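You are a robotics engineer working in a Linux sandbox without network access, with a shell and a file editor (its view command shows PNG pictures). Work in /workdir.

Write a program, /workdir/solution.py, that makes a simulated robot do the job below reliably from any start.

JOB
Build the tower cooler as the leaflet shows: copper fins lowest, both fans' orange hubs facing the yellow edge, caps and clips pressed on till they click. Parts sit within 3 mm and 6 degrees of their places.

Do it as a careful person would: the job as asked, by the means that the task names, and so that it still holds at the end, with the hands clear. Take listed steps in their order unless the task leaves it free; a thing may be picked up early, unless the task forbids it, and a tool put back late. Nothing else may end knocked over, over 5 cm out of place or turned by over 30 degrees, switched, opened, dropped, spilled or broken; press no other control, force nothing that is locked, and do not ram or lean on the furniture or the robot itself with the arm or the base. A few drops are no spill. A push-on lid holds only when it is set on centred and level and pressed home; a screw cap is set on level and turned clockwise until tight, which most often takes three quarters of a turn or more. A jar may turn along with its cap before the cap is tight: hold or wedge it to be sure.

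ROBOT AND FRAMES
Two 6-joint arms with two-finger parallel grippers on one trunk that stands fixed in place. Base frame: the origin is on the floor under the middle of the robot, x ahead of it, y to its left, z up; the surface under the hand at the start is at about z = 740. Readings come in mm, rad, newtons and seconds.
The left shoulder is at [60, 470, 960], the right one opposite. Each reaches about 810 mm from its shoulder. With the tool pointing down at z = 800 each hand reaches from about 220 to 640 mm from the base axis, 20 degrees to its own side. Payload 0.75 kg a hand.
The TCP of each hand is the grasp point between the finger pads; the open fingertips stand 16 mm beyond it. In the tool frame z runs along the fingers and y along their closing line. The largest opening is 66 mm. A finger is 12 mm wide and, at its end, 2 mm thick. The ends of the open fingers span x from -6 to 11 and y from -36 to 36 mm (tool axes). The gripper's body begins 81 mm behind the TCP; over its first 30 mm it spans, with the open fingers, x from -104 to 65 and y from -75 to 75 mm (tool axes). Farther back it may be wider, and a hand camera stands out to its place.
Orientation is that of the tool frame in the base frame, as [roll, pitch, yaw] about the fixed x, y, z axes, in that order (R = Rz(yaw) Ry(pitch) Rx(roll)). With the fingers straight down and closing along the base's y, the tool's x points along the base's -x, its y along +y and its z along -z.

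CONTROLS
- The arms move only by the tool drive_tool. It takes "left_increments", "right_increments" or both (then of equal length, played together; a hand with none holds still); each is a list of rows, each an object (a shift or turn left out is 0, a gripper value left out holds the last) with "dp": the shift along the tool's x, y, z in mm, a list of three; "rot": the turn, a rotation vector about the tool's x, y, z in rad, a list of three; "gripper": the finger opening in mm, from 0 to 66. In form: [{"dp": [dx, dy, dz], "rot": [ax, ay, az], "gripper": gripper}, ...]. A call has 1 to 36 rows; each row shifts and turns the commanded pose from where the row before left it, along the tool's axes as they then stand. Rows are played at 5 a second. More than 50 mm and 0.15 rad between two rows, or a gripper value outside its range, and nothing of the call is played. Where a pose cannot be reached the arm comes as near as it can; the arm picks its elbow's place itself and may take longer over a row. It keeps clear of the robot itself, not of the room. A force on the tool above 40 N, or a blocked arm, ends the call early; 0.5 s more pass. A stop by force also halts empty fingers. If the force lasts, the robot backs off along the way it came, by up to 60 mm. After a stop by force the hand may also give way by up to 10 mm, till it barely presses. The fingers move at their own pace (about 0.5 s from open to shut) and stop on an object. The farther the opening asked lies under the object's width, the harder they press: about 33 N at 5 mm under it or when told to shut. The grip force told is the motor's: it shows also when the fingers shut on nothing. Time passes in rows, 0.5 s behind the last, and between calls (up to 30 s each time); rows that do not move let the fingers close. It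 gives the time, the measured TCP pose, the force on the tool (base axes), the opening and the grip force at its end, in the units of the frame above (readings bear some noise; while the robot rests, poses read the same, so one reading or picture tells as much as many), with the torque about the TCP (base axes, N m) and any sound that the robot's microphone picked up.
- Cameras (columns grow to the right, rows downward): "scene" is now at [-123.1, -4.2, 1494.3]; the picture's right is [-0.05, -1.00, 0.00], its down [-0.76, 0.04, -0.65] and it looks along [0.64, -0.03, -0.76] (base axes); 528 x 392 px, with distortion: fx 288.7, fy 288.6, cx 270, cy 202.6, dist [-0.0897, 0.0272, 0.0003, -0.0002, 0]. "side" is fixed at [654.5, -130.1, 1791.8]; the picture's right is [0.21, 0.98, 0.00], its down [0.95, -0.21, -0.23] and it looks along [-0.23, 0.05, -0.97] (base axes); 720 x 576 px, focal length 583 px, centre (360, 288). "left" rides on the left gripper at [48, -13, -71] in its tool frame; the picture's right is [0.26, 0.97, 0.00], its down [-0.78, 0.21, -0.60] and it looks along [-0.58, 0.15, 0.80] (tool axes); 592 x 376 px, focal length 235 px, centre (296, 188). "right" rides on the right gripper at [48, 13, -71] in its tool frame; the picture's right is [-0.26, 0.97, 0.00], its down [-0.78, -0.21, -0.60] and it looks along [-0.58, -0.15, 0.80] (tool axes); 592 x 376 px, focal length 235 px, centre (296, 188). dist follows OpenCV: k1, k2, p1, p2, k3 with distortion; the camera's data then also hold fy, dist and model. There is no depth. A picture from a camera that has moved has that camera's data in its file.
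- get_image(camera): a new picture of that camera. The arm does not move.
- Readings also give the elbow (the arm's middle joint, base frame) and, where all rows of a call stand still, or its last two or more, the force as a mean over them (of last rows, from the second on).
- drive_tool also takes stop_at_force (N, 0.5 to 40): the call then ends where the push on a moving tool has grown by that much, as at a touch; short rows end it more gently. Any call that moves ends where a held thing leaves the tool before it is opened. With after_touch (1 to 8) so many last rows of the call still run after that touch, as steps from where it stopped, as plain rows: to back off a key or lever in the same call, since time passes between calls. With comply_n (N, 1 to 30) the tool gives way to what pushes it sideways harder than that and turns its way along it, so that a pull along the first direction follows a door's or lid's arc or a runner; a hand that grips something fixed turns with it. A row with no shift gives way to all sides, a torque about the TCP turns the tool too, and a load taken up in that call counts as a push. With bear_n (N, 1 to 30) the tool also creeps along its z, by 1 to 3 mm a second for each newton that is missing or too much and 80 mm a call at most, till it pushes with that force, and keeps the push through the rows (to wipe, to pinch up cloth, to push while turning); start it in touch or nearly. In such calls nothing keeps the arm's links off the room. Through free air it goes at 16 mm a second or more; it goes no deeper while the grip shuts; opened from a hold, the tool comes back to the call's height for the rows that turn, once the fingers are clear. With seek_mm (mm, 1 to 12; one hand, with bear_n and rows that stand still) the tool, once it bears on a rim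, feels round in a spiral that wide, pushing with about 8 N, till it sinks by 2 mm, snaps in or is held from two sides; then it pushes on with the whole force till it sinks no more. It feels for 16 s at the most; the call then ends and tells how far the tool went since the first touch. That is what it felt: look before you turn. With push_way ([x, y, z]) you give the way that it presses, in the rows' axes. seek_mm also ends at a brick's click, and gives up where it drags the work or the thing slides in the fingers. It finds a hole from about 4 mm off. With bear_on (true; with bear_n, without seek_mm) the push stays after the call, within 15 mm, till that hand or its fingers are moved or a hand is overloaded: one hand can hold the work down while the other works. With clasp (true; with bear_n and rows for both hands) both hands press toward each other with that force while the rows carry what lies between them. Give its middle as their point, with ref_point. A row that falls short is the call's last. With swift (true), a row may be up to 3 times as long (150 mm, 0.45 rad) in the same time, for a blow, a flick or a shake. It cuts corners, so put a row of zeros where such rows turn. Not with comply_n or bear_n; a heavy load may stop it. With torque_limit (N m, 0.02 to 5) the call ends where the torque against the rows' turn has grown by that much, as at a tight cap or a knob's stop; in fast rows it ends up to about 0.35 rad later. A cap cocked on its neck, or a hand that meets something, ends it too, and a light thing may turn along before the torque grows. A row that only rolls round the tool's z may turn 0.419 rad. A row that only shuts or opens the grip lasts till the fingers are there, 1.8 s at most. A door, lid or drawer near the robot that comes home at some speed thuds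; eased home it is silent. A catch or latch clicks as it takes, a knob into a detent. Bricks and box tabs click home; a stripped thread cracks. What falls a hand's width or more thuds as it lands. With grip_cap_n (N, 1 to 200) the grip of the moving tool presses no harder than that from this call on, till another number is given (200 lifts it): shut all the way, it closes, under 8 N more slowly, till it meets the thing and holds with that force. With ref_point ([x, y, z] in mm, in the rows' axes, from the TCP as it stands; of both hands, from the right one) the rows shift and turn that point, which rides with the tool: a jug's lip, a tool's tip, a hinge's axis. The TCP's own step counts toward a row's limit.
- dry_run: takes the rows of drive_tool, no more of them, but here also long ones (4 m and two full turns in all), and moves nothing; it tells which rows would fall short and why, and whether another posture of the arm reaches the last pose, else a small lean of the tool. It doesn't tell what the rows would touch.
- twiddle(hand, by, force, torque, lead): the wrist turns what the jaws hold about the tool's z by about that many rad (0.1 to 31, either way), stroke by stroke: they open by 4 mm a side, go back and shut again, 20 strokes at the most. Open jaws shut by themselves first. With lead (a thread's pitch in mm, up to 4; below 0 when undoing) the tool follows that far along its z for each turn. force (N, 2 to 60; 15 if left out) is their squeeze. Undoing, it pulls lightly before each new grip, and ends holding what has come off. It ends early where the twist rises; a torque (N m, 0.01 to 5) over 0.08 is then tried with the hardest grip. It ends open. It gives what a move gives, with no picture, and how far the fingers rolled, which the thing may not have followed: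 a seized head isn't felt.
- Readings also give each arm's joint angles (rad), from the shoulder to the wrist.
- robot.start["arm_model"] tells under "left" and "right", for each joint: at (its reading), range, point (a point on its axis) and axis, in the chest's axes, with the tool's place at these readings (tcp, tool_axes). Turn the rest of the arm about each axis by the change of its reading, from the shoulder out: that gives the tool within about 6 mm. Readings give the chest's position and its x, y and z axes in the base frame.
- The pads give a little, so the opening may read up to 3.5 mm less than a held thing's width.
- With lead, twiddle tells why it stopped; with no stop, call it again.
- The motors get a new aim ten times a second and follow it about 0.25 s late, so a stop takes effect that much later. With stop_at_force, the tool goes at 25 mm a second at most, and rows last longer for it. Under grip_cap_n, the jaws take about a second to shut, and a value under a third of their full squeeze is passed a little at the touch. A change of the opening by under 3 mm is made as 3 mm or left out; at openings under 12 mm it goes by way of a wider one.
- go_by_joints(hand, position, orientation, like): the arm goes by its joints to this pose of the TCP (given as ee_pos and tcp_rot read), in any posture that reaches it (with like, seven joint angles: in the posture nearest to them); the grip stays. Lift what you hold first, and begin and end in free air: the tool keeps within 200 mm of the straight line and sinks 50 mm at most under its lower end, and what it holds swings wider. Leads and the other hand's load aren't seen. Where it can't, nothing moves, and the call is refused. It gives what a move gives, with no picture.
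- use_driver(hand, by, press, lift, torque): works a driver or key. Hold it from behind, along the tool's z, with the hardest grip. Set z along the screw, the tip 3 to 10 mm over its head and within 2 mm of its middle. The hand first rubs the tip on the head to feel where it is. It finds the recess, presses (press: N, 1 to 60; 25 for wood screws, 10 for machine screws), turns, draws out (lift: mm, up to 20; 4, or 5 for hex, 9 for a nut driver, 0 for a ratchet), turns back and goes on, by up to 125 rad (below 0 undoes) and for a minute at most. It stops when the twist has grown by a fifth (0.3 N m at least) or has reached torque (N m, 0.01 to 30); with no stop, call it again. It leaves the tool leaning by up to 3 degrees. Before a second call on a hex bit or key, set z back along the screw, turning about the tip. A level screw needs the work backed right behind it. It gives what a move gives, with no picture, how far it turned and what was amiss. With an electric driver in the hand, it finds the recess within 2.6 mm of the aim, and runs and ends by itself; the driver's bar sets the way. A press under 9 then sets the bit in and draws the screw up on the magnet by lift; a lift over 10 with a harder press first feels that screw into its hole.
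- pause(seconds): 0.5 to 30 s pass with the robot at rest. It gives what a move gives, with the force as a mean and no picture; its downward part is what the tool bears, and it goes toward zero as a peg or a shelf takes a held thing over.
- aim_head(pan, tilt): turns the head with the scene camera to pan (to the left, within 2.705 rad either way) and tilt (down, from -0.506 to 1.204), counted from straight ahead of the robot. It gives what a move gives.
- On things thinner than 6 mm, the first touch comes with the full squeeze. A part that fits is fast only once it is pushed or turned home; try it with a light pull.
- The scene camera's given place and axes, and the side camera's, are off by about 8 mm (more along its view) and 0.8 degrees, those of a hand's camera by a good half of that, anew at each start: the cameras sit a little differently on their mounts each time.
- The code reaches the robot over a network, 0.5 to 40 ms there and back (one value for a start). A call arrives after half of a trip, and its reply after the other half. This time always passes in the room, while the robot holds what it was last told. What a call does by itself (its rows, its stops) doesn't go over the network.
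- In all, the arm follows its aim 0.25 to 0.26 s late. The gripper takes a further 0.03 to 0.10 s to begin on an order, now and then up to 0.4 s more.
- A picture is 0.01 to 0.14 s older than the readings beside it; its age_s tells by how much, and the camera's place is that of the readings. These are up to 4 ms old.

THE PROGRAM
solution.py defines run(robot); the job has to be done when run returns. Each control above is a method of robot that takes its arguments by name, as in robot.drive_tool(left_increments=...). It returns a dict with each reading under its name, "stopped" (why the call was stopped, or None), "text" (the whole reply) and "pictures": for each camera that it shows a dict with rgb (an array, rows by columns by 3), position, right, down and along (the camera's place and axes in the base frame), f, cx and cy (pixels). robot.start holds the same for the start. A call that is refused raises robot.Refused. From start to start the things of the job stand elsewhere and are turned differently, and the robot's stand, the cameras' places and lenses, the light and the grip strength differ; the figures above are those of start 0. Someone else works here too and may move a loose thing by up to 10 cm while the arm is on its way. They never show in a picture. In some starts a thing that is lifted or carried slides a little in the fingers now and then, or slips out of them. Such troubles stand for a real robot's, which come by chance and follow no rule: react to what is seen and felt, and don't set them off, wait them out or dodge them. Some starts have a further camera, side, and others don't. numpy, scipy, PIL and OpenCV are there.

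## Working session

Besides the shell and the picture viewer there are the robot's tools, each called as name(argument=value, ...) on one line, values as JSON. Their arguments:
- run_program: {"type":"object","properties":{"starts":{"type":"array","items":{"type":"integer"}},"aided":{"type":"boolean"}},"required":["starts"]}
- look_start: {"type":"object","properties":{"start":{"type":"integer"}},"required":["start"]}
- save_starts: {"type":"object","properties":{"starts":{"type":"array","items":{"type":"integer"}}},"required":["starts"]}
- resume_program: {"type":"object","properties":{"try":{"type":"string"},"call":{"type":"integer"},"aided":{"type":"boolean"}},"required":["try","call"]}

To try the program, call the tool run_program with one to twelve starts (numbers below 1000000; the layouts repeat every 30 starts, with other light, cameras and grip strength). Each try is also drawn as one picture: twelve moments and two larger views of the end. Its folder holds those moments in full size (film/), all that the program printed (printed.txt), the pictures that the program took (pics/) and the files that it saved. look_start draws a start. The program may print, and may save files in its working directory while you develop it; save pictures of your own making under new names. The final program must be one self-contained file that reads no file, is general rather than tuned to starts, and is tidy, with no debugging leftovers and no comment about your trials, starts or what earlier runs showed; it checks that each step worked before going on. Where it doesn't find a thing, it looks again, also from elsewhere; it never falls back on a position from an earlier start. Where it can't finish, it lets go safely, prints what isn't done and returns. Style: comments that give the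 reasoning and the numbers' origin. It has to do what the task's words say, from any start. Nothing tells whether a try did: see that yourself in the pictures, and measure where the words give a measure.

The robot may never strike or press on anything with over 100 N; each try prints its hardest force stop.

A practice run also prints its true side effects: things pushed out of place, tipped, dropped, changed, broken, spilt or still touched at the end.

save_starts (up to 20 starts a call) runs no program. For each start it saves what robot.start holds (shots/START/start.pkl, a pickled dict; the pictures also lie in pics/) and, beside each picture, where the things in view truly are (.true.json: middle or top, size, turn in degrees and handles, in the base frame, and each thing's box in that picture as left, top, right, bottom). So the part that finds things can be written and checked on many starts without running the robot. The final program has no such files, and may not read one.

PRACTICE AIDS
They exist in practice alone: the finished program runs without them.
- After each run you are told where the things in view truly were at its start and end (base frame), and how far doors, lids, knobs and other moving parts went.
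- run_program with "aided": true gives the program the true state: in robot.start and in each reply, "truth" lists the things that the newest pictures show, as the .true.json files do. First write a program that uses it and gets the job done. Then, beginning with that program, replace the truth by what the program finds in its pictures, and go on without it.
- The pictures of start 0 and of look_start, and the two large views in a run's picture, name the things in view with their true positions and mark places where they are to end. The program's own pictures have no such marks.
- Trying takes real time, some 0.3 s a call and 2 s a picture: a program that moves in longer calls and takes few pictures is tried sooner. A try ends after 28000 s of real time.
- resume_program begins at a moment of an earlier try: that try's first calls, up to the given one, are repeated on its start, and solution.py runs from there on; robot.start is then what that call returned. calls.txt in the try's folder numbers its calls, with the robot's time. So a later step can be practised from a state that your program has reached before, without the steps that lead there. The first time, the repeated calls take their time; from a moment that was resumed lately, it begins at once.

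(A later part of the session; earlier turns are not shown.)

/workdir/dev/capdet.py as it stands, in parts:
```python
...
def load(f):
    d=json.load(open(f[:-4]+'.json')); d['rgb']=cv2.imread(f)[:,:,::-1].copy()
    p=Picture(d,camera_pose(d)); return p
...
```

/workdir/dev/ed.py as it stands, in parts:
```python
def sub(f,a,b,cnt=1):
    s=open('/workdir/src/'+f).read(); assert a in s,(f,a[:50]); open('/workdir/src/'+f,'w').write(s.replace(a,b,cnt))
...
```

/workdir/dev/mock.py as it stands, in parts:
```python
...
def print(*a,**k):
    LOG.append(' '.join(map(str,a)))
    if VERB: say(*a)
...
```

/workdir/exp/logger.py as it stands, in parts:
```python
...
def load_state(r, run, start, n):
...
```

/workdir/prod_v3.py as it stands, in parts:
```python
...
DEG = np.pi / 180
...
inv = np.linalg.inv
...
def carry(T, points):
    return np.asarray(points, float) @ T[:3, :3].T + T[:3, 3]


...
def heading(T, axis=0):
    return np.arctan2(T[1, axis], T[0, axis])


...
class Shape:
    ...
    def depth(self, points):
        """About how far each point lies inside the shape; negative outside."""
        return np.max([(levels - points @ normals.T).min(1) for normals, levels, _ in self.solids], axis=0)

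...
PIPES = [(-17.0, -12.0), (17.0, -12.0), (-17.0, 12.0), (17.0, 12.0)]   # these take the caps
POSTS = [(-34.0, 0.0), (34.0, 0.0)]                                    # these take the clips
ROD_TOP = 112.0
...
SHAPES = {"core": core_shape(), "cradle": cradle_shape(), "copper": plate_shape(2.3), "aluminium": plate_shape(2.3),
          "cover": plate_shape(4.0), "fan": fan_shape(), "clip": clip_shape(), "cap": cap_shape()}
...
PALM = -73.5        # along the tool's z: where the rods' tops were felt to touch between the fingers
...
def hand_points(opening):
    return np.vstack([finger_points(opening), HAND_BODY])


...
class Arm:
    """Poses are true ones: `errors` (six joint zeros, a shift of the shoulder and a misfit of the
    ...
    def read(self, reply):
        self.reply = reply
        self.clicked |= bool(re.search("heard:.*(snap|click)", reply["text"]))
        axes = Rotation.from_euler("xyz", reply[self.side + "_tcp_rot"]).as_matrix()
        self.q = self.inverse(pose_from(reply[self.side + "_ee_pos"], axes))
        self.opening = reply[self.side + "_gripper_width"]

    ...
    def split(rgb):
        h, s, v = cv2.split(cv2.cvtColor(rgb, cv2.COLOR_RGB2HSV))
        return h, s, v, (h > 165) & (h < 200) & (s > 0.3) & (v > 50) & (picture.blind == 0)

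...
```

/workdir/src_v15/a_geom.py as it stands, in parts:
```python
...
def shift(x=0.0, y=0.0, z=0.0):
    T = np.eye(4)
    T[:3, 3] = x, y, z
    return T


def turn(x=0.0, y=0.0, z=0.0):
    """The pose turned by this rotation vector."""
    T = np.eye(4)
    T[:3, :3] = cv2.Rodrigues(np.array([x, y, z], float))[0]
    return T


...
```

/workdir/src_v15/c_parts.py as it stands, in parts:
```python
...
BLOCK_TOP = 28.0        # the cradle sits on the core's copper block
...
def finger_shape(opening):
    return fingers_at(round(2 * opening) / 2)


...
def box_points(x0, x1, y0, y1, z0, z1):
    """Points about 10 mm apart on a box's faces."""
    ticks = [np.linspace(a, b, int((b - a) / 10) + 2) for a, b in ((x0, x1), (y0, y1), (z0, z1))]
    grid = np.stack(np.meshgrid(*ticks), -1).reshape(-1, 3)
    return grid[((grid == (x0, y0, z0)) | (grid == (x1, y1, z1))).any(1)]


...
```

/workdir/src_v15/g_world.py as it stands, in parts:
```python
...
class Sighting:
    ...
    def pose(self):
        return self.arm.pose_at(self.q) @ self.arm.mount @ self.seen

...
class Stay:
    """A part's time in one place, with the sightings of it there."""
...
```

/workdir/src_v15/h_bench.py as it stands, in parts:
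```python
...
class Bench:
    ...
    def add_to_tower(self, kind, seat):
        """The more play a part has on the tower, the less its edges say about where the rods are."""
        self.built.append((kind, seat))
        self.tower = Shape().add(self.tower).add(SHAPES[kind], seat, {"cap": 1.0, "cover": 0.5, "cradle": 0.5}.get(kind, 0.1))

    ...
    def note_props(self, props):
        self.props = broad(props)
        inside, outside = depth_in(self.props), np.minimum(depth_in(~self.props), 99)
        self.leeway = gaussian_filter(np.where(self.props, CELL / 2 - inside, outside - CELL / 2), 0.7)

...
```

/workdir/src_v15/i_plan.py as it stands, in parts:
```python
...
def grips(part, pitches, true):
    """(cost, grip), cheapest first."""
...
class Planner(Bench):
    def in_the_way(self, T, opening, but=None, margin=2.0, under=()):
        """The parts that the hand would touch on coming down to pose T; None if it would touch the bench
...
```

```bash
cd /workdir && python - <<'E' | cut -c1-260
import pickle,numpy as np
L=pickle.load(open('runs/076_start326/log.pkl','rb'))
for e in L:
    if 203<=e['n']<=214:
        o=e['out']
        print(e['n'],e['name'],o.get('clock'),o.get('right_ee_pos'),o.get('right_tcp_rot'),o.get('right_force'),o.get('right_gripper_width'),o.get('right_elbow'),o['stopped'], len(e['kw'].get('right_increments',())))
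        if e['n'] in (205,211):
            for t in o.get('truth') or []: print('    ',t['name'],t['centre'],t['yaw'],t['tilt'])
E
python - <<'E'
import cv2,numpy as np
ims=[cv2.imread('/workdir/runs/'+n) for n in ('076_start326/pics/240_right.png','076_start326/pics/247_right.png','075_start326/pics/243_right.png','075_start326/pics/250_right.png')]
cv2.imwrite('/workdir/tmp.png',np.vstack([np.hstack(ims[:2]),np.hstack(ims[2:])]))
E
ls runs/079_start326/pics; grep -n "def in_the_way" -A32 prod_v3.py | cut -c1-190
```

```text
203 get_image None None None None None None None 0
204 drive_tool 327.6 [451.0, -106.8, 791.4] [-3.138, 0.853, 2.705] [-2.6, -3.6, 2.0] 42.9 [195.9, -242.0, 1112.1] None 17
205 get_image None None None None None None None 0
     cooler core [321.0, 11.0, 796.0] -54.0 0
     fan cradle [455.0, -88.0, 776.0] -20.0 0
     copper fin pack [445.0, 144.0, 759.0] -80.0 0
     copper fin pack [500.0, 263.0, 759.0] -80.0 0
     aluminium fin pack [352.0, 237.0, 759.0] -80.0 0
     aluminium fin pack [519.0, 157.0, 759.0] -80.0 0
     aluminium fin pack [371.0, 131.0, 759.0] -80.0 0
     aluminium fin pack [426.0, 250.0, 759.0] -80.0 0
     top cover [568.0, -398.0, 744.0] 132.0 0
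     cooler fan [370.0, -172.0, 780.0] -12.0 0
     cooler fan [692.0, -295.0, 780.0] -123.0 0
     pipe cap [582.0, -180.0, 746.0] 66.0 0
     pipe cap [488.0, -190.0, 746.0] 174.0 0
     pipe cap [346.0, -426.0, 746.0] -6.0 0
     pipe cap [620.0, -178.0, 746.0] -5.0 0
     fan clip [486.0, -236.0, 746.0] 80.0 96
206 drive_tool 329.6 [452.0, -106.2, 780.4] [3.138, 0.858, 2.688] [-4.3, -6.0, 3.6] 42.9 [198.0, -237.9, 1104.0] None 5
207 drive_tool 331.6 [458.5, -103.4, 782.7] [3.104, 0.873, 2.66] [-2.8, -6.2, 5.8] 42.9 [200.0, -238.1, 1101.9] None 7
208 drive_tool 332.9 [458.6, -103.4, 782.6] [3.104, 0.873, 2.66] [-3.0, -6.4, 6.3] 42.9 [200.0, -238.1, 1101.9] None 4
209 drive_tool 334.2 [458.8, -103.4, 782.4] [3.104, 0.873, 2.66] [-3.1, -5.8, 6.2] 42.9 [200.2, -237.9, 1100.9] None 4
210 drive_tool 338.7 [589.4, -296.3, 788.0] [3.133, 0.874, 2.696] [-2.3, -0.5, 0.8] 42.9 [275.1, -339.0, 1133.9] None 19
211 get_image None None None None None None None 0
     cooler core [322.0, 11.0, 796.0] -53.0 0
     fan cradle [595.0, -276.0, 772.0] -19.0 1
     copper fin pack [445.0, 144.0, 759.0] -80.0 0
     copper fin pack [500.0, 263.0, 759.0] -80.0 0
     aluminium fin pack [352.0, 237.0, 759.0] -80.0 0
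     aluminium fin pack [519.0, 157.0, 759.0] -80.0 0
     aluminium fin pack [371.0, 131.0, 759.0] -80.0 0
     aluminium fin pack [426.0, 250.0, 759.0] -80.0 0
     top cover [568.0, -398.0, 744.0] 132.0 0
     cooler fan [370.0, -172.0, 780.0] -12.0 0
     cooler fan [692.0, -295.0, 780.0] -123.0 0
     pipe cap [582.0, -180.0, 746.0] 66.0 0
     pipe cap [488.0, -190.0, 746.0] 174.0 0
     pipe cap [346.0, -426.0, 746.0] -6.0 0
     pipe cap [620.0, -178.0, 746.0] -5.0 0
     fan clip [486.0, -236.0, 746.0] 80.0 96
212 drive_tool 340.7 [587.6, -297.9, 770.8] [3.133, 0.874, 2.693] [-2.4, -0.5, 0.4] 42.9 [280.0, -335.9, 1125.1] None 5
213 drive_tool 341.6 [591.9, -296.6, 768.2] [3.117, 0.878, 2.679] [-1.5, -0.6, 1.3] 42.9 [283.0, -335.2, 1121.1] None 1
214 drive_tool 342.5 [592.8, -296.2, 768.1] [3.112, 0.878, 2.677] [-1.7, -1.1, -0.6] 42.9 [283.0, -335.9, 1121.0] None 2
251_right.json
251_right.png
252_scene.json
252_scene.png
1767:    def in_the_way(self, T, opening, but=None, margin=2.0, under=()):
1768-        """The parts that the hand would touch on coming down to pose T; None if it would touch the bench
1769-        or (beyond doubt, on a grid this coarse) a prop, or if its body would come low over things that are not known."""
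1770-        points, body = carry(T, hand_points(opening)), carry(T, HAND_BODY)
1771-        unknown = ~self.mat[cells(body[body[:, 2] < TABLE + 26])]
1772-        if (points[:, 2].min() < TABLE - 1.5 or self.leeway_of(points) < margin - 5
1773-                or body[:, 2].min() < TABLE + 9 or unknown.sum() > 0.1 * len(unknown)):
1774-            return None
1775-        touched = []
1776-        for part in self.standing(but):
1777-            near = points[(norm(points[:, :2] - part.pose[:2, 3], axis=1) < 95) & (points[:, 2] < CRUISE)]
1778-            near = np.vstack([near + rise * UP for rise in (0, 5, 12)])
1779-            if len(near) and self.shape_of(part).depth(carry(inv(part.pose), near)).max() > (1.0 if part in under else -margin):
1780-                touched.append(part)
1781-        return touched
1782-
1783-    def lying_on(self, part):
1784-        return [p for p in self.loose if p is not part and lies_on(p, part)]
1785-
1786-    def picks(self, arm, part, pitches=ANY_PITCH, true=False, limit=14):
1787-        """The arm's cheapest ways to take a part: (cost, grip, parts to clear away first)."""
1788-        found, shape = [], self.shape_of(part)
1789-        if norm(part.pose[:2, 3] - arm.shoulder[:2]) > REACH + HAND:
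1790-            return found
1791-        under = [p for p in self.loose if p is not part and lies_on(part, p)] + [self.core] * int(part.pose[2, 3] > TABLE + 20)
1792-        for cost, grip in grips(part, pitches, true):
1793-            T = part.pose @ grip.tool
1794-            if (not can_work(arm, T, 25) or shape.depth(carry(grip.tool, hand_points(grip.opening))).max() > -1.0
1795-                    or (part is self.core and not clears_rods(grip.tool, grip.opening))):
1796-                continue
1797-            blockers = self.in_the_way(T, grip.opening, part, under=under)
1798-            if blockers is not None and not set(blockers) & {self.core, *under, *self.stuck}:
1799-                failures = sum(norm(offset(tool, grip.tool) * (1, 1, 1, 20, 20, 20)) < 8 for tool in part.failed)
```

View /workdir/tmp.png

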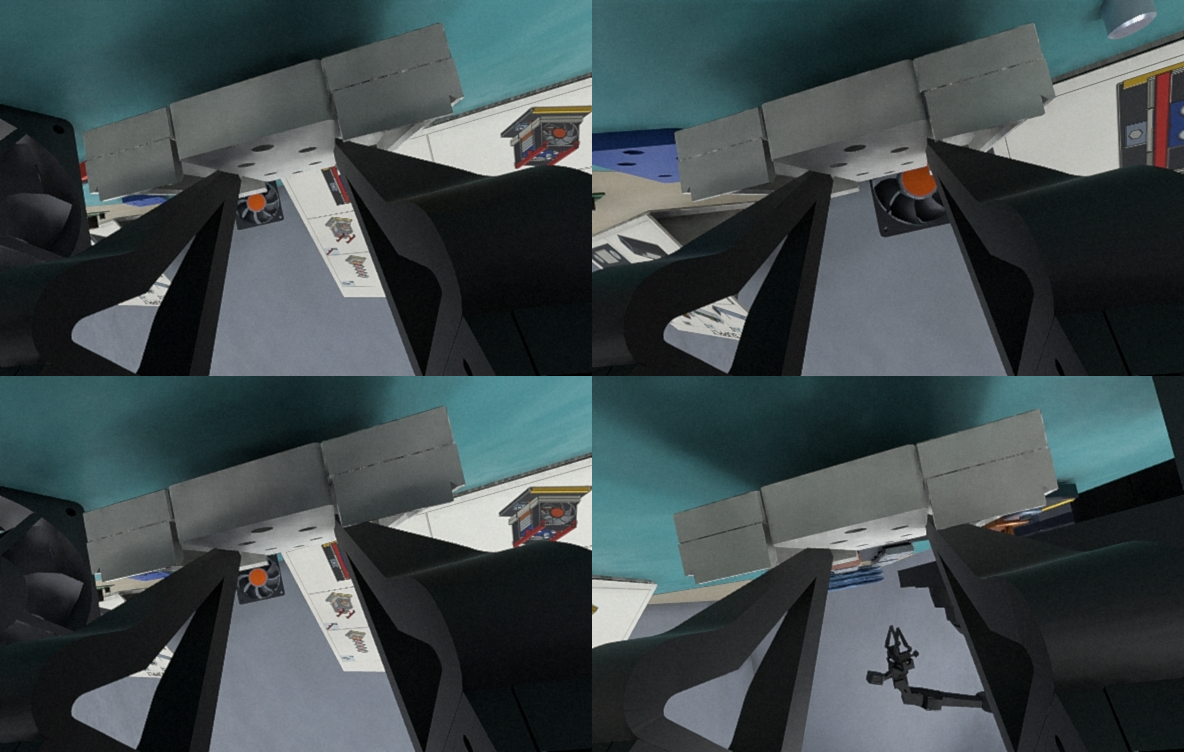

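```bash
cd /workdir && grep -n "HAND_BODY\|def hand_points\|CRUISE =\|^PIPES\|^STUDS\|^RODS" prod_v3.py | cut -c1-200; grep -n "def hand_points" -B22 -A22 prod_v3.py | cut -c1-200; grep -n "def clears_rods" -A10 prod_v3.py | cut -c1-200
```

```text
193:PIPES = [(-17.0, -12.0), (17.0, -12.0), (-17.0, 12.0), (17.0, 12.0)]   # these take the caps
314:HAND_BODY = np.vstack([box_points(-30, 28, -75, 75, -102, -78), box_points(-104, -40, -26, 26, -130, -86),
329:def hand_points(opening):
330:    return np.vstack([finger_points(opening), HAND_BODY])
543:CRUISE = TABLE + 140    # hands and loads travel above this: the finished tower is 126 high
1770:        points, body = carry(T, hand_points(opening)), carry(T, HAND_BODY)
307-    """Points about 10 mm apart on a box's faces."""
308-    ticks = [np.linspace(a, b, int((b - a) / 10) + 2) for a, b in ((x0, x1), (y0, y1), (z0, z1))]
309-    grid = np.stack(np.meshgrid(*ticks), -1).reshape(-1, 3)
310-    return grid[((grid == (x0, y0, z0)) | (grid == (x1, y1, z1))).any(1)]
311-
312-
313-# Behind the fingers: the rail, a pad on one side, the camera on the other, and the wrist.
314-HAND_BODY = np.vstack([box_points(-30, 28, -75, 75, -102, -78), box_points(-104, -40, -26, 26, -130, -86),
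315-                       box_points(30, 68, -26, 26, -92, -64), box_points(-32, 32, -32, 32, -230, -110)])
316-
317-
318-def finger_points(opening):
319-    """Points on the fingers, closest together near the tips."""
320-    up = np.array([0, 2, 4, 7, 10, 14, 19, 25, 33, 44, 55, 66, 80, 93])[:, None, None]
321-    x = np.interp(up, (0, 55, 64, 80, 93), (-1.4, -22, -22, -22, -22)), np.interp(up, (0, 50, 64, 80), (8.6, 19, 29, 29))
322-    y = np.interp(up, (0, 55), (0, 5.7)), np.interp(up, (0, 55, 64), (1.9, 25.8, 30))
323-    grid = np.broadcast_arrays(x[0] + (x[1] - x[0]) * np.linspace(0, 1, 4)[:, None],
324-                               opening / 2 + y[0] + (y[1] - y[0]) * np.array([0, 1]), TIP[2] - up)
325-    points = np.stack(grid, -1).reshape(-1, 3)
326-    return np.vstack([points, points * (1, -1, 1)])
327-
328-
329:def hand_points(opening):
330-    return np.vstack([finger_points(opening), HAND_BODY])
331-
332-
333-def clears_rods(tool, opening):
334-    """Whether a hand with this pose on the core misses the rods, which could pass between its points."""
335-    axes = carry(inv(tool), [(x, y, z) for x, y in PIPES + POSTS for z in np.linspace(BLOCK_TOP, ROD_TOP, 22)])
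336-    return finger_shape(opening).depth(axes).max() < -5.5 and (axes[np.abs(axes[:, 0]) < 72, 2] > PALM - 0.5).all()
337-
338-
339-# ======================================================================================
340-# Pictures: a shape's pose is found by laying its edges on the picture's edges.
341-# ======================================================================================
342-class Fit:
343-    """A pose, how well the picture pins it down (information matrix, in its own axes), the
344-    share of its visible edges that were found, and how much edge was visible."""
345-
346-    def __init__(self, pose, info, share, seen):
347-        self.pose, self.info, self.share, self.seen = pose, info, share, seen
348-        self.merit = share * seen ** 0.3    # of two poses that fit alike, the one that explains more is right
349-
350-
351-class Picture:
333:def clears_rods(tool, opening):
334-    """Whether a hand with this pose on the core misses the rods, which could pass between its points."""
335-    axes = carry(inv(tool), [(x, y, z) for x, y in PIPES + POSTS for z in np.linspace(BLOCK_TOP, ROD_TOP, 22)])
336-    return finger_shape(opening).depth(axes).max() < -5.5 and (axes[np.abs(axes[:, 0]) < 72, 2] > PALM - 0.5).all()
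337-
338-
339-# ======================================================================================
340-# Pictures: a shape's pose is found by laying its edges on the picture's edges.
341-# ======================================================================================
342-class Fit:
343-    """A pose, how well the picture pins it down (information matrix, in its own axes), the
```

```bash
cd /workdir && grep -n "in_the_way" prod_v3.py | cut -c1-220; grep -n "def plan_relay" -A62 prod_v3.py | cut -c1-200
```

```text
1767:    def in_the_way(self, T, opening, but=None, margin=2.0, under=()):
1797:            blockers = self.in_the_way(T, grip.opening, part, under=under)
1815:                if self.in_the_way(T, width + 6, part, 0.3) == []:
1835:            near = self.in_the_way(start + share * (end - start), 0, part if share or in_hole else None)
1896:                near = [self.in_the_way(T, WIDEST, part) for T in poses]
1990:                if arm.reaches(T, 20) and self.in_the_way(T, grip.opening, part, 5) == []:
2045:        free = itertools.takewhile(lambda T: not self.in_the_way(T, grip.opening, part, 6), posts[1:])
2081:        room = arm.reaches(spin @ arm.pose) and self.in_the_way(spin @ arm.pose, grip.opening, part) == []
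2499:                passed = [self.in_the_way(shift(*slide * share) @ T, grip.opening, self.core, 6) for share in (0.5, 1)]
1972:    def plan_relay(self, part, finals):
1973-        """The cheapest way to set a part down where one of these (cost, arm, grip) can take it, or None.  At times only a few
1974-        dozen spots suit both arms, so none is left out; they are tried in the order of what they cost at the least."""
1975-        spots = self.spots(part, on_mat(part.kind, tilt_of(part.pose)))
1976-        firsts = [(arm, *pick) for arm in self.arms for pick in self.picks(arm, part, limit=60)]
1977-        if not (spots and firsts):
1978-            return None
1979-        costs, poses = map(np.array, zip(*spots))
1980-        costs += np.maximum(norm(poses[:, :2, 3] - self.nearest_arm(middle(part)).shoulder[:2], axis=1) - 540, 0) / 5
1981-
1982-        def strain(arm, tool):
1983-            stretch = norm((poses @ tool @ (0, 0, -HAND, 1))[:, :3] - arm.shoulder, axis=1)
1984-            return np.where(stretch < REACH - 6, np.maximum(stretch - REACH + 40, 0) / 2, np.inf)
1985-
1986-        def onward(k):
1987-            for j in np.argsort(taking[k])[:np.isfinite(taking[k]).sum()]:
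1988-                _, arm, grip = finals[j]
1989-                T = poses[k] @ grip.tool
1990-                if arm.reaches(T, 20) and self.in_the_way(T, grip.opening, part, 5) == []:
1991-                    return taking[k, j] + posture_cost(arm, T)
1992-            return np.inf
1993-
1994-        bringing = np.transpose([cost + strain(arm, inv(grip.held)) for arm, cost, grip, _ in firsts])
1995-        taking = np.transpose([cost + strain(arm, grip.tool) for cost, arm, grip in finals])
1996-        least, best, way = costs + bringing.min(1) + taking.min(1), np.inf, None
1997-        for k in np.argsort(least):
1998-            if least[k] + 12 >= best:       # two postures seldom cost less than that
1999-                break
2000-            totals = costs[k] + onward(k) + bringing[k]
2001-            for j in np.argsort(totals)[:np.sum(totals < best)]:
2002-                arm, _, grip, blockers = firsts[j]
2003-                cost, goal = self.best_goal(arm, grip.held, grip.hold.width, [(totals[j], poses[k])], 25, part, best)
2004-                if goal is not None:
2005-                    best, way = cost, Way(cost, part, arm, grip, goal, blockers)
2006-        return way
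2007-
2008-
2009-# ======================================================================================
2010-# Handling: taking a part, setting it down, and getting it into a hand that can put it on.
2011-# ======================================================================================
2012-class Handler(Planner):
2013-    def regard_load(self, arm):
2014-        """Measure how the part sits in the fingers.  They centre it and square it up along their closing
2015-        line, but it may have slid between them or swung about that line; that is believed only on good evidence."""
2016-        kind, picture, tool = arm.load.kind, self.look(arm), arm.pose
2017-        back = inv(arm.taken)
2018-
2019-        def fitted(start, expected, spread, reaches):
2020-            return picture.fit(SHAPES[kind], tool @ start, prior_in(back[:3, :3], spread, carry(back, TIP)), reaches, expected=tool @ expected)
2021-
2022-        # A clip's ends are hidden or out of the picture, so where it was taken counts for more.
2023-        fit = fitted(arm.grasp, arm.taken, (0.5, 0.4, 0.7, 0.01, 0.007, 0.02) if kind == "clip" else (1.5, 0.4, 0.7, 0.01, 0.015, 0.02), (4, 2.5, 1.5))
2024-        least = fit.share + 0.1
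2025-        for x, z, swing in lattice((0, -5, 5), (0, 4, -4), (0, -7, 7, -15, 15, -26, 26)):
2026-            if least > 0.97:
2027-                break
2028-            start = shift(*TIP + (x, 0, z)) @ turn(y=swing * DEG) @ shift(*-TIP) @ inv(back)
2029-            other = fitted(start, start, (3, 0.4, 1.5, 0.01, 0.06, 0.02), (7, 4, 2.5, 1.5))
2030-            merit = other.share - (abs(x) + abs(z)) / 200 - abs(swing) / 400
2031-            if merit > least and other.seen > 0.6 * fit.seen:
2032-                fit, least, arm.taken = other, merit, inv(tool) @ other.pose
2033-        if fit.share < 0.4:
2034-            raise Trouble("the %s sits oddly in the fingers" % kind)
```

```bash
cd /workdir && grep -n "def best_goal" -A22 prod_v3.py | cut -c1-200; grep -n "def shape_of" -A6 prod_v3.py | cut -c1-200;  grep -n "def depth" -A12 prod_v3.py | cut -c1-200; sed -n 1800,1822p prod_v3.py | cut -c1-200; python - <<'E' | cut -c1-260
import pickle,numpy as np,glob
np.set_printoptions(precision=1,suppress=True,linewidth=200)
exec(open('/workdir/prod_v3.py').read())
L=pickle.load(open('runs/076_start326/log.pkl','rb'))
d=pickle.load(open('runs/076_start326/state_245.pkl','rb'))
a=Arm.__new__(Arm); a.__dict__.update([x for x in d['arms'] if x['side']=='right'][0])
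core=[T for k,T in d['parts'] if k=='core'][0]
print(core[:3,3],heading(core)/DEG)
for e in L:
    if e['n'] in (204,206,207,209):
        a.read(e['out']); T=a.pose
        tips=carry(inv(T)@core,[(x,y,ROD_TOP) for x,y in PIPES+POSTS])
        print(e['n'],T[:3,3]); print(tips.T)
        print(' depth core',SHAPES['core'].depth(carry(inv(core)@T,hand_points(43))).max())
        for k,F in d['parts']:
            if k=='fan' and F[0,3]<500: 
                dd=SHAPES['fan'].depth(carry(inv(F)@T,hand_points(43))); print(' fan',dd.max(),hand_points(43)[dd.argmax()])
print(ROD_TOP,POSTS,PALM)
E
```

```text
1807:    def best_goal(self, arm, held, width, goals, rise, part=None, bound=np.inf):
1808-        """Of the goals (cost, pose), cheapest first, the best for a part held this way: (cost, pose)."""
1809-        best, tool = (bound, None), inv(held)
1810-        for cost, goal in goals:
1811-            T = goal @ tool
1812-            if cost >= best[0]:
1813-                break
1814-            if T[2, 2] < -0.55 and can_work(arm, T, rise) and cost + posture_cost(arm, T) < best[0]:
1815-                if self.in_the_way(T, width + 6, part, 0.3) == []:
1816-                    best = cost + posture_cost(arm, T), goal
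1817-        return best
1818-
1819-    def plan(self, part, goals, rise, pitches=ANY_PITCH, true=False):
1820-        """The cheapest way to bring a part to one of the goals, or None."""
1821-        best, way = np.inf, None
1822-        for arm in self.arms:
1823-            for cost, grip, blockers in self.picks(arm, part, pitches, true, 40 if true else 14):
1824-                more, goal = self.best_goal(arm, grip.held, grip.hold.width, goals, rise, part, best - cost)
1825-                if goal is not None:
1826-                    best, way = cost + more, Way(cost + more, part, arm, grip, goal, blockers)
1827-        return way
1828-
1829-    def brushed(self, arm, part, start, end, in_hole=False):
1368:    def shape_of(self, part):
1369-        return self.tower if part is self.core else SHAPES[part.kind]
1370-
1371-    def standing(self, but=None):
1372-        return [part for part in self.loose + [self.core] if part not in (None, but)]
1373-
1374-    def add_to_tower(self, kind, seat):
177:    def depth(self, points):
178-        """About how far each point lies inside the shape; negative outside."""
179-        return np.max([(levels - points @ normals.T).min(1) for normals, levels, _ in self.solids], axis=0)
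180-
181-    def seen_from(self, eye):
182-        e = self.edges
183-        front1 = ((eye - e[:, :3]) * e[:, 6:9]).sum(1) > 0
184-        front2 = ((eye - e[:, :3]) * e[:, 9:12]).sum(1) > 0
185-        e = e[(front1 != front2) | (front1 & (e[:, 12] > 0))]
186-        return e[~self.hides(eye, e[:, :3])]
187-
188-
189-# ======================================================================================
--
1320:def depth_in(mask):
1321-    """For each grid cell, the distance to the nearest one that is not among these."""
1322-    return CELL * cv2.distanceTransform(mask.astype(np.uint8), cv2.DIST_L2, 5)
1323-
1324-
1325-def footprint(kind, pose, margin=0.0):
1326-    """The grid cells under a part."""
1327-    return grown(hull(*cells(corners_of(kind, pose))), margin)
1328-
1329-
1330-def middle(part):
1331-    return centre_of(part.kind, part.pose)
1332-
                crowding = max(10 - self.leeway_of(carry(T, finger_points(grip.opening))), 0)
                found.append((cost + posture_cost(arm, T) + 80 * len(blockers) + 25 * failures + 8 * crowding, grip, blockers))
                limit -= not (blockers or crowding)
                if not limit:
                    break
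        return sorted(found, key=lambda pick: pick[0])

    def best_goal(self, arm, held, width, goals, rise, part=None, bound=np.inf):
        """Of the goals (cost, pose), cheapest first, the best for a part held this way: (cost, pose)."""
        best, tool = (bound, None), inv(held)
        for cost, goal in goals:
            T = goal @ tool
            if cost >= best[0]:
                break
            if T[2, 2] < -0.55 and can_work(arm, T, rise) and cost + posture_cost(arm, T) < best[0]:
                if self.in_the_way(T, width + 6, part, 0.3) == []:
                    best = cost + posture_cost(arm, T), goal
        return best

    def plan(self, part, goals, rise, pitches=ANY_PITCH, true=False):
        """The cheapest way to bring a part to one of the goals, or None."""
        best, way = np.inf, None
        for arm in self.arms:Traceback (most recent call last):
  File "<stdin>", line 5, in <module>
FileNotFoundError: [Errno 2] No such file or directory: 'runs/076_start326/state_245.pkl'
```

```bash
cd /workdir && ls runs/076_start326; python - <<'E' | cut -c1-260
import pickle,numpy as np,glob
exec(open('/workdir/prod_v3.py').read())
np.set_printoptions(precision=1,suppress=True,linewidth=200)
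L=pickle.load(open('runs/076_start326/log.pkl','rb'))
d=pickle.load(open(sorted(glob.glob('runs/076_start326/state_*.pkl'),key=lambda s:int(s.split('_')[-1][:-4]))[-1],'rb'))
a=Arm.__new__(Arm); a.__dict__.update([x for x in d['arms'] if x['side']=='right'][0]); a.clicked=False
core=[T for k,T in d['parts'] if k=='core'][0]
print(core[:3,3],heading(core)/DEG)
for e in L:
    if e['n'] in (204,206,207,209):
        a.read(e['out']); T=a.pose
        tips=carry(inv(T)@core,[(x,y,ROD_TOP) for x,y in PIPES+POSTS])
        print(e['n'],T[:3,3]); print(tips.T)
        print(' depth core',SHAPES['core'].depth(carry(inv(core)@T,hand_points(43))).max())
        for k,F in d['parts']:
            if k=='fan' and F[0,3]<500: 
                dd=SHAPES['fan'].depth(carry(inv(F)@T,hand_points(43))); print(' fan',dd.max(),hand_points(43)[dd.argmax()])
print(ROD_TOP,POSTS,PALM)
E
```

```text
calls.txt
debug.txt
film
film.png
log.pkl
pics
printed.txt
solution.py
state_238.pkl
state_50.pkl
[326.    9.  741.2] -53.06930821693944
204 [447.4 -86.  794. ]
[[  62.6   44.    54.6   36.    67.9   30.7]
 [  48.6   30.1   68.7   50.2   68.    30.9]
 [-165.5 -143.9 -155.1 -133.5 -171.1 -127.9]]
 depth core 0.25233673392449063
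 fan -22.655964495730963 [  8.7 -75.  -78. ]
206 [448.3 -85.3 782.8]
[[  54.3   35.6   46.5   27.8   59.7   22.3]
 [  46.4   28.2   66.7   48.4   65.7   29.2]
 [-173.6 -151.9 -163.3 -141.6 -179.4 -135.9]]
 depth core -0.3407209593253633
 fan -22.00502013600046 [-10.7 -75.  -78. ]
207 [454.6 -82.4 785.2]
[[  57.1   38.4   49.8   31.2   62.8   25.5]
 [  42.6   24.4   62.8   44.6   61.8   25.4]
 [-176.2 -154.4 -165.6 -143.7 -181.8 -138.2]]
 depth core -1.0535578279506197
 fan -25.337630690599887 [-10.7 -75.  -78. ]
209 [454.9 -82.4 784.9]
[[  57.    38.4   49.8   31.1   62.7   25.4]
 [  42.5   24.3   62.7   44.5   61.7   25.3]
 [-176.6 -154.8 -166.  -144.1 -182.2 -138.6]]
 depth core -1.1655032531318597
 fan -25.404470866147015 [-10.7 -75.  -78. ]
112.0 [(-34.0, 0.0), (34.0, 0.0)] -73.5
```

```bash
cd /workdir && grep -n "def finger_shape" -B2 -A16 src/c_parts.py | cut -c1-200; grep -n "^def box\b\|^def box(" -A4 src/*.py | cut -c1-200; grep -n "^class Shape" -A22 src/b_shape.py | cut -c1-200; grep -n "PIPES" src/*.py | cut -c1-220; grep -n "clears_rods\|finger_shape\|box_points" src/*.py | cut -c1-200; cat dev/mock.py | head -70 | cut -c1-220
```

```text
99-
100-
101:def finger_shape(opening):
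102-    return fingers_at(round(2 * opening) / 2)
103-
104-
105-@functools.lru_cache(None)
106-def fingers_at(opening):
107-    s = Shape(3.0)
108-    for side in (-1, 1):
109-        def section(x0, x1, y0, y1):
110-            return rectangle(x0, x1, *sorted([side * (opening / 2 + y0), side * (opening / 2 + y1)]))
111-        s.prism(section(-28.4, 12.9, 5.7, 25.8), -55, 0, section(-4.95, 4.95, -0.07, 1.8),
112-                shift(*TIP) @ turn(y=-0.057), (0, 1, 1))
113-        s.prism(section(-16, 29.2, 5.7, 36), -48.6, -37.6, section(-14, 21.2, 5.7, 25), weights=(0, 0, 0))
114-        s.prism(section(-18, 29.2, 5.7, 36), -64.6, -48.6, weights=(0, 0, 0))
115-    return s
116-
117-
18:class Shape:
19-    """A union of convex solids.  Each edge point has a place, a tangent, the normals of its
20-    two faces, a flag for a crease (else it shows only as an outline) and a weight."""
21-
22-    def __init__(self, spacing=2.5):
23-        self.spacing = spacing
24-        self.solids = []
25-        self.edges = np.zeros((0, 14))
26-
27-    def line(self, a, b, n1, n2, crease=True, weight=1.0):
28-        length = norm(b - a)
29-        n = int(length / self.spacing + 0.77) or 1
30-        at = a + np.outer((np.arange(n) + 0.5) / n, b - a)
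31-        rest = np.r_[unit(b - a), n1, n2, crease, weight * min(1.0, 2 * length / n / self.spacing)]
32-        if weight:
33-            self.edges = np.vstack([self.edges, np.c_[at, np.tile(rest, (n, 1))]])
34-
35-    def prism(self, outline, z0, z1, top=None, frame=np.eye(4), weights=(1.0, 1.0, 1.0)):
36-        """A solid between two anticlockwise outlines; weights: lower rim, sides, upper rim."""
37-        n = len(outline)
38-        low = carry(frame, np.c_[outline, np.full(n, z0)])
39-        high = carry(frame, np.c_[outline if top is None else top, np.full(n, z1)])
40-        up = frame[:3, 2]
src/c_parts.py:5:PIPES = [(-17.0, -12.0), (17.0, -12.0), (-17.0, 12.0), (17.0, 12.0)]   # these take the caps
src/c_parts.py:23:    for x, y in PIPES + POSTS:
src/c_parts.py:34:    for x, y in PIPES + POSTS:
src/c_parts.py:147:    axes = carry(inv(tool), [(x, y, z) for x, y in PIPES + POSTS for z in np.linspace(BLOCK_TOP, ROD_TOP, 22)])
src/i_plan.py:37:                        for x, y in PIPES + POSTS for a in (-70, -50, -25, 0, 25, 50, 70)]
src/i_plan.py:217:            contacts += [(carry(part.pose, (x, y, deck - 3.5)), inward, (0,)) for x, y in PIPES + POSTS]
src/m_job.py:8:         + [("cap", shift(x, y, SOCKET_SEAT)) for x, y in PIPES]
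src/c_parts.py:101:def finger_shape(opening):
src/c_parts.py:118:def box_points(x0, x1, y0, y1, z0, z1):
src/c_parts.py:126:HAND_BODY = np.vstack([box_points(-30, 28, -75, 75, -102, -78), box_points(-104, -40, -26, 26, -130, -86),
src/c_parts.py:127:                       box_points(30, 68, -26, 26, -92, -64), box_points(-32, 32, -32, 32, -230, -110)])
src/c_parts.py:145:def clears_rods(tool, opening):
src/c_parts.py:148:    return finger_shape(opening).depth(axes).max() < -5.5 and (axes[np.abs(axes[:, 0]) < 72, 2] > PALM - 0.5).all()
src/d_picture.py:176:    views, pose = [(Picture(data, nominal), finger_shape(opening)) for data, opening in shots], np.eye(4)
src/e_arm.py:249:        picture.blind = picture.outline(finger_shape(self.opening), self.pose, 3)
src/i_plan.py:160:                    or (part is self.core and not clears_rods(grip.tool, grip.opening))):
src/j_skills.py:347:            fit = max((picture.fit(SHAPES["clip"], pose @ shift(y=slide), spread, (10, 6, 4, 2.5, 1.5), [(finger_shape(giver.opening), giver.pose)], pose)
"""planner-only Monte Carlo: mock.py MODE seed0 n   (MODE core|part|none); one part is displaced when first reached for"""
import sys,os,glob,time,pickle,traceback,builtins
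os.chdir('/tmp')
SRC=os.environ.get('SRC','src')
for f in sorted(glob.glob('/workdir/%s/[a-y]_*.py'%SRC))+['/workdir/exp/logger.py']: exec(compile(open(f).read(),f,'exec'))
say=builtins.print; LOG=[]
VERB=os.environ.get('V')
def print(*a,**k):
    LOG.append(' '.join(map(str,a)))
    if VERB: say(*a)
firsts={}
for run in (63,65,66,68,69,70):
    for d in glob.glob('/workdir/runs/%03d_start*'%run):
        st=int(d.split('start')[-1]); ns=[int(f.split('_')[-1][:-4]) for f in glob.glob(d+'/state_*.pkl')]
        if ns: firsts.setdefault(st%30,[]).append((run,st,min(ns)))
Base=Builder
class Builder(Base):
    victim=None; acts=0
    def disturb(s,part):
        if part is not s.victim: return
        s.victim=None; room=s.room([part])
        for _ in range(300):
            d,a=s.rng.uniform(30,100),s.rng.uniform(0,7)
            P=shift(d*np.cos(a),d*np.sin(a))@turned(part.pose,s.rng.uniform(-15,15)*DEG)
            if part.kind in PACKS or (part.kind!='core' and s.lying_on(part)): return
            if room[footprint(part.kind,P)].min()>=s.rng.choice([2,6,12]):
                if part is s.core: s.mat|=footprint('core',part.pose,12)&~s.props
                lost=s.lose(part); part.pose=shift(z=TABLE-corners_of(part.kind,P)[:,2].min())@P; part.rest=part.pose
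                s.mat&=~footprint(part.kind,P); s.moved='%s->%.0f,%.0f'%(part.kind,*P[:2,3]); print('MOVED',s.moved); raise lost
    def count(s):
        s.acts+=1
        if s.acts>120: raise Failure('too many acts')
    def pick(s,arm,part,grip):
        s.disturb(part); s.count(); print('pick',part.kind,middle(part).round(),arm.side,round(grip.pitch/DEG)); arm.take(part,grip,grip.held); s.take_away(part)
    def put(s,arm,goal):
        part=arm.load; arm.load=None; print('put',part.kind,goal[:2,3].round()); part.lay(goal,True,on_mat(part.kind,tilt_of(goal)))
        if part.kind=='cap': part.pose=cap_at((*middle(part)[:2],TABLE+6),tilt_of(goal),heading(goal,1)-np.pi/2)
        s.loose.append(part)
    def haul(s,arm,grip,place,way):
        core=s.core; s.disturb(core); s.count(); s.stuck.clear(); s.mat|=footprint('core',core.pose,12)&~s.props
        d=min((place-core.pose[:3,3])@way,PULL)*s.rng.uniform(0.7,1.05)
        P=pushed('core',core.pose,carry(core.pose,grip.hold.frame[:3,3]),d*way)
        core.pose=shift(*s.rng.normal(0,2,2))@turned(P,s.rng.normal(0,2)*DEG); core.rest=core.pose; print('haul',arm.side,core.pose[:2,3].round())
    def push_along(s,way):
        s.count(); print('push',way.part.kind,middle(way.part).round(),centre_of(way.part.kind,way.goal).round()); s.take_away(way.part); way.part.pose=way.goal; way.part.rest=way.goal; s.loose.append(way.part)
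    def hand_over(s,giver,pose,grip): s.other(giver).take(giver.load,grip,grip.held); giver.load=None
    def view(s,*a,**k): return 1
    def measure(s,*a,**k): return True
    def find_again(s,part,everywhere=True):
        if sum(norm(middle(part)-o)<12 for o in s.dead_ends)>1: return False
        s.loose+=[part]*(part is not s.core); return True
    def withdraw(s): pass
    def fit_part(s,kind,seat):
        turns={"fan":(0,),"cap":range(0,360,15)}.get(kind,(0,180))
        arm,goal=s.fetch(kind,[(0,s.core.pose@seat@turn(z=a*DEG)) for a in turns],ROD_TOP-seat[2,3]+22)
        arm.load=None; s.add_to_tower(kind,inv(s.core.pose)@goal); print('ON',kind)
def scenario(mode,seed):
    rng=np.random.default_rng(seed); lay=seed%30; run,st,n=firsts[lay][rng.integers(len(firsts[lay]))]
    b=load_state(None,run,st,n); b.rng=rng; b.moved=''; b.sited=False
    if b.lost: b.lost=[]; return None,None
    if mode=='core': b.victim=b.core
    if mode=='part': c=[p for p in b.loose if p.kind not in PACKS]; b.victim=c[rng.integers(len(c))]
    return b,(run,st)
if __name__=='__main__':
    mode,s0,n=sys.argv[1],int(sys.argv[2]),int(sys.argv[3])
    for seed in ([s0+k for k in range(n)] if len(sys.argv)<5 else map(int,sys.argv[4].split(','))):
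        b,src=scenario(mode,seed); LOG.clear(); t=time.time()
        if b is None: continue
        try:
            for number,(kind,seat) in enumerate(STEPS): b.do_step(number,kind,seat)
```

```bash
cd /workdir && grep -n "def grips" -A16 src/*.py | cut -c1-220; grep -n "def fetch" -A26 src/j_skills.py | cut -c1-200; sed -n 20,37p src/c_parts.py | cut -c1-160; grep -n "PITCH" src/*.py | cut -c1-200
```

```text
src/i_plan.py:73:def grips(part, pitches, true):
src/i_plan.py-74-    """(cost, grip), cheapest first."""
src/i_plan.py-75-    options = [(hold.cost + abs(pitch) * (1 + (pitch < 0) / 4) + 1.5 * abs(skew) * (not hold.circular), hold, flip, pitch, skew)
src/i_plan.py-76-               for hold in holds(part) if hold.true or not true
src/i_plan.py-77-               for skew in hold.skews if hold.circular or not true or abs(skew) <= 12
src/i_plan.py-78-               for flip in (0, np.pi) for pitch in pitches]
src/i_plan.py-79-    options.sort(key=lambda option: option[0])
src/i_plan.py-80-    return ((cost, Grip(hold, flip, pitch * DEG, skew * DEG)) for cost, hold, flip, pitch, skew in options)
src/i_plan.py-81-
src/i_plan.py-82-
src/i_plan.py-83-def posture_cost(arm, T):
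src/i_plan.py-84-    """A stretched arm or a wrist near its stops leaves little room for corrections."""
src/i_plan.py-85-    q = arm.joints_for(T)
src/i_plan.py-86-    return max(0.0, arm.stretch(T) - REACH + 25) / 3 + 2 * abs(q[5]) + 10 * max(0.0, abs(q[5]) - 2.3) + 3 * abs(q[3])
src/i_plan.py-87-
src/i_plan.py-88-
src/i_plan.py-89-def can_work(arm, T, rise):
265:    def fetch(self, kind, goals, rise):
266-        """Take a part of this kind in a grip with which it can go to one of the goals: (arm, goal)."""
267-        for _ in range(10):
268-            parts = [part for part in self.loose if part.kind == kind and not part.awkward]
269-            if not parts:
270-                raise Failure("no %s can be found that lies fit for a grip" % kind)
271-            parts.sort(key=lambda part: norm(part.pose[:3, 3] - self.core.pose[:3, 3]))
272-            upright = [part for part in parts if tilt_of(part.pose) == 0]
273-            ways = [way for way in (self.plan(part, goals, rise, GENTLE, True) for part in upright) if way]
274-            if ways:
275-                way = min(ways, key=lambda way: way.cost + 80 * len(self.lying_on(way.part)))
276-                if not self.clear(way):
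277-                    self.pick(way.arm, way.part, way.grip)
278-                    return way.arm, way.goal
279-            elif upright:
280-                self.relay(upright[0], [(cost + self.best_goal(arm, grip.held, grip.hold.width, goals, rise)[0], arm, grip)
281-                                        for cost, grip in grips(upright[0], GENTLE, True) if not grip.skew for arm in self.arms])
282-            elif kind == "cap":
283-                self.turn_cap(parts[0])
284-            else:
285-                taken = self.fetch_lying_clip(parts, goals, rise)
286-                if taken:
287-                    return taken
288-        raise Trouble("no way to take the %s" % kind)
289-
290-    # ---- turning a clip upright between the two hands
291:    def fetch_lying_clip(self, clips, goals, rise):
292-        """Returns (arm, goal), or None after a step that only prepares the way."""
293-        def last_leg(taker):
294-            options = [(abs(pitch) + self.best_goal(taker, grip.held, OVER_BAR.width, goals, rise)[0], grip)
295-                       for pitch in GENTLE for grip in (Grip(OVER_BAR, flip, pitch * DEG) for flip in (0, np.pi))]
296-            return sorted((option for option in options if option[0] < np.inf), key=lambda option: option[0])[:3]
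297-
298-        onward = {giver: last_leg(self.other(giver)) for giver in self.arms}
299-        givers = [giver for giver in self.arms if onward[giver]]
300-        ways = [Way(cost + onward[giver][0][0] + 80 * len(self.lying_on(clip)), clip, giver, grip, None, blockers)
301-                for giver in givers for clip in clips for cost, grip, blockers in self.picks(giver, clip, GENTLE, True)]
302-        for way in sorted(ways, key=lambda way: way.cost)[:8]:
303-            _, pose, grip = self.meeting(way.arm, way.grip.held, onward[way.arm])
304-            if pose is not None:
305-                if self.clear(way):
306-                    return None
307-                self.pick(way.arm, way.part, way.grip)
308-                self.hand_over(way.arm, pose, grip)
309-                taker = self.other(way.arm)
310-                return taker, self.best_goal(taker, grip.held, OVER_BAR.width, goals, rise)[1]
311-        return self.relay(clips[0], [(cost + onward[giver][0][0], giver, grip) for giver in givers
312-                                     for cost, grip in grips(clips[0], GENTLE, True) if not grip.skew and grip.hold.cost < 6])
313-
314-    def meeting(self, giver, held, options):
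315-        """Where the other hand can take the clip over with one of these (cost, grip): (cost, the clip's pose, grip)."""
316-        taker, best = self.other(giver), (np.inf, None, None)
317-        giving = carry(inv(held), hand_points(22))


def drilled(shape, z, face=np.eye(4)):
    for x, y in PIPES + POSTS:
        shape.mark(circle(x, y, 3.25, 12), z, face, 1.3)
    return shape


def core_shape():
    s = Shape(3.0).prism(rectangle(-64.8, 64.8, -55.1, 55.1), 0, 15.6, weights=(0.4, 0.4, 1))
    s.mark(rectangle(-60.4, 60.4, -55.3, -47.7), 16.1)
    s.prism(rectangle(-39.6, 39.6, -19.3, 19.3), 15.6, 28.3, weights=(0.3, 0.3, 1))
    for x0, x1 in ((-59.8, -41), (41, 59.8)):
        s.prism(rectangle(x0, x1, -11.8, 11.8), 15.6, 23.3, weights=(0, 0, 0.6))
    for x, y in PIPES + POSTS:
        s.prism(circle(x, y, 2.95, 12), 28.3, ROD_TOP - 2.2, weights=(0.5, 1, 0))
        s.prism(circle(x, y, 2.95, 12), ROD_TOP - 2.2, ROD_TOP, circle(x, y, 1.7, 12))
    return s
src/i_plan.py:9:ANY_PITCH = GENTLE + (29, 35, 40, 45, 50, 55, -30, -40)
src/i_plan.py:151:    def picks(self, arm, part, pitches=ANY_PITCH, true=False, limit=14):
src/i_plan.py:184:    def plan(self, part, goals, rise, pitches=ANY_PITCH, true=False):
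```

```bash
cd /workdir && cp -r src src_v16pre && python - <<'E'
exec(open('/workdir/dev/ed.py').read())
sub('c_parts.py','''HAND_BODY = np.vstack([box_points(-30, 28, -75, 75, -102, -78), box_points(-104, -40, -26, 26, -130, -86),
                       box_points(30, 68, -26, 26, -92, -64), box_points(-32, 32, -32, 32, -230, -110)])
''','''HAND_BOXES = np.array([(-30, 28, -75, 75, -102, -78), (-104, -40, -26, 26, -130, -86), (30, 68, -26, 26, -92, -64), (-32, 32, -32, 32, -230, -110)])
HAND_BODY = np.vstack([box_points(*box) for box in HAND_BOXES])
ROD_AXES = np.array([(x, y, z) for x, y in PIPES + POSTS for z in np.linspace(BLOCK_TOP, ROD_TOP, 22)])
''')
s=open('src/c_parts.py').read()
i=s.index('def clears_rods')
print(s[i:])
E
cat > dev/gap.py <<'E'
import glob,os,pickle,time
os.chdir('/tmp')
for f in sorted(glob.glob('/workdir/src/[a-y]_*.py'))+['/workdir/exp/logger.py']: exec(compile(open(f).read(),f,'exec'))
say=builtins.print
def gaps(tool,opening):
    axes=carry(inv(tool),ROD_AXES)
    out=np.maximum(HAND_BOXES[:,0::2]-axes[:,None],axes[:,None]-HAND_BOXES[:,1::2]).max(2)
    return out.min(),-finger_shape(opening).depth(axes).max()
d=glob.glob('/workdir/runs/073_start*')[0]; st=int(d.split('start')[-1]); n=min(int(f.split('_')[-1][:-4]) for f in glob.glob(d+'/state_*.pkl'))
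b=load_state(None,73,st,n); b.loose=[]; b.core.pose=shift(340,0,TABLE); b.mat[:]=True; b.note_props(NOWHERE)
say(GENTLE)
for kind,seat in STEPS:
    p=Stay(kind,shift(500,0,TABLE)); res={}
    for a in {"fan":(0,),"cap":range(0,360,15)}.get(kind,(0,180)):
        for c,g in grips(p,GENTLE,True):
            tool=seat@turn(z=a*DEG)@inv(g.held)
            if b.in_the_way(b.core.pose@tool,g.hold.width+6,p,0.3)==[]:
                res.setdefault(round(g.pitch/DEG),[]).append(gaps(tool,g.hold.width+6))
    say(kind,' '.join('%d:(%d) %.0f/%.1f'%(k,len(v),*np.min(v,0)) for k,v in sorted(res.items())))
    b.add_to_tower(kind,seat)
E
python dev/gap.py | cut -c1-260
```

```text
def clears_rods(tool, opening):
    """Whether a hand with this pose on the core misses the rods, which could pass between its points."""
    axes = carry(inv(tool), [(x, y, z) for x, y in PIPES + POSTS for z in np.linspace(BLOCK_TOP, ROD_TOP, 22)])
    return finger_shape(opening).depth(axes).max() < -5.5 and (axes[np.abs(axes[:, 0]) < 72, 2] > PALM - 0.5).all()


(0, 8, 15, 22, -10, -20)
cradle -20:(36) 11/11.7 -10:(36) 9/11.7 0:(36) 6/11.7 8:(36) 1/11.8 15:(24) 10/11.8 22:(36) 7/11.8
copper -20:(36) 17/11.8 -10:(36) 16/11.7 0:(36) 13/11.8 8:(36) 8/11.7 15:(36) 5/11.9 22:(36) 6/11.9
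copper -20:(36) 23/11.8 -10:(36) 23/11.7 0:(36) 22/11.7 8:(36) 17/11.8 15:(36) 13/11.9 22:(36) 11/11.9
aluminium -20:(36) 29/11.7 -10:(36) 31/11.7 0:(36) 30/11.7 8:(36) 25/11.8 15:(36) 21/11.8 22:(36) 18/11.8
aluminium -20:(36) 35/11.7 -10:(36) 37/11.7 0:(36) 39/11.6 8:(36) 33/11.7 15:(36) 29/11.8 22:(36) 26/11.8
aluminium -20:(36) 43/11.7 -10:(36) 45/11.9 0:(36) 47/11.7 8:(36) 42/11.7 15:(36) 38/11.7 22:(36) 34/11.7
aluminium -20:(36) 49/11.7 -10:(36) 52/11.9 0:(36) 56/11.9 8:(36) 50/11.7 15:(36) 46/11.7 22:(36) 42/11.7
cover -20:(36) 55/11.7 -10:(36) 59/11.8 0:(36) 64/11.9 8:(36) 59/11.8 15:(36) 54/11.7 22:(36) 50/11.7
cap -20:(576) 64/3.4 -10:(576) 69/4.3 0:(576) 75/5.4 8:(576) 69/5.3 15:(576) 63/4.6 22:(576) 58/3.9
cap -20:(576) 64/3.4 -10:(576) 69/4.3 0:(576) 75/5.4 8:(576) 69/5.3 15:(576) 63/4.6 22:(576) 58/3.9
cap -20:(576) 64/3.4 -10:(576) 69/4.3 0:(576) 75/5.4 8:(576) 69/5.3 15:(576) 63/4.6 22:(576) 58/3.9
cap -20:(576) 64/3.4 -10:(576) 69/4.3 0:(576) 75/5.4 8:(576) 69/5.3 15:(576) 63/4.6 22:(576) 58/3.9
fan -20:(6) 67/7.7 -10:(6) 71/9.1 0:(6) 76/10.4 8:(6) 72/10.4 15:(6) 69/9.6 22:(6) 66/8.7
fan -20:(6) 67/7.7 -10:(6) 71/9.1 0:(6) 76/10.4 8:(6) 72/10.4 15:(6) 69/9.6 22:(6) 66/8.7
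clip -20:(4) 86/10.7 -10:(4) 88/10.3 0:(4) 89/9.5 8:(4) 88/9.8 15:(4) 87/10.3 22:(4) 85/10.3
clip -20:(4) 86/10.7 -10:(4) 88/10.3 0:(4) 89/9.5 8:(4) 88/9.8 15:(4) 87/10.3 22:(4) 85/10.3
```

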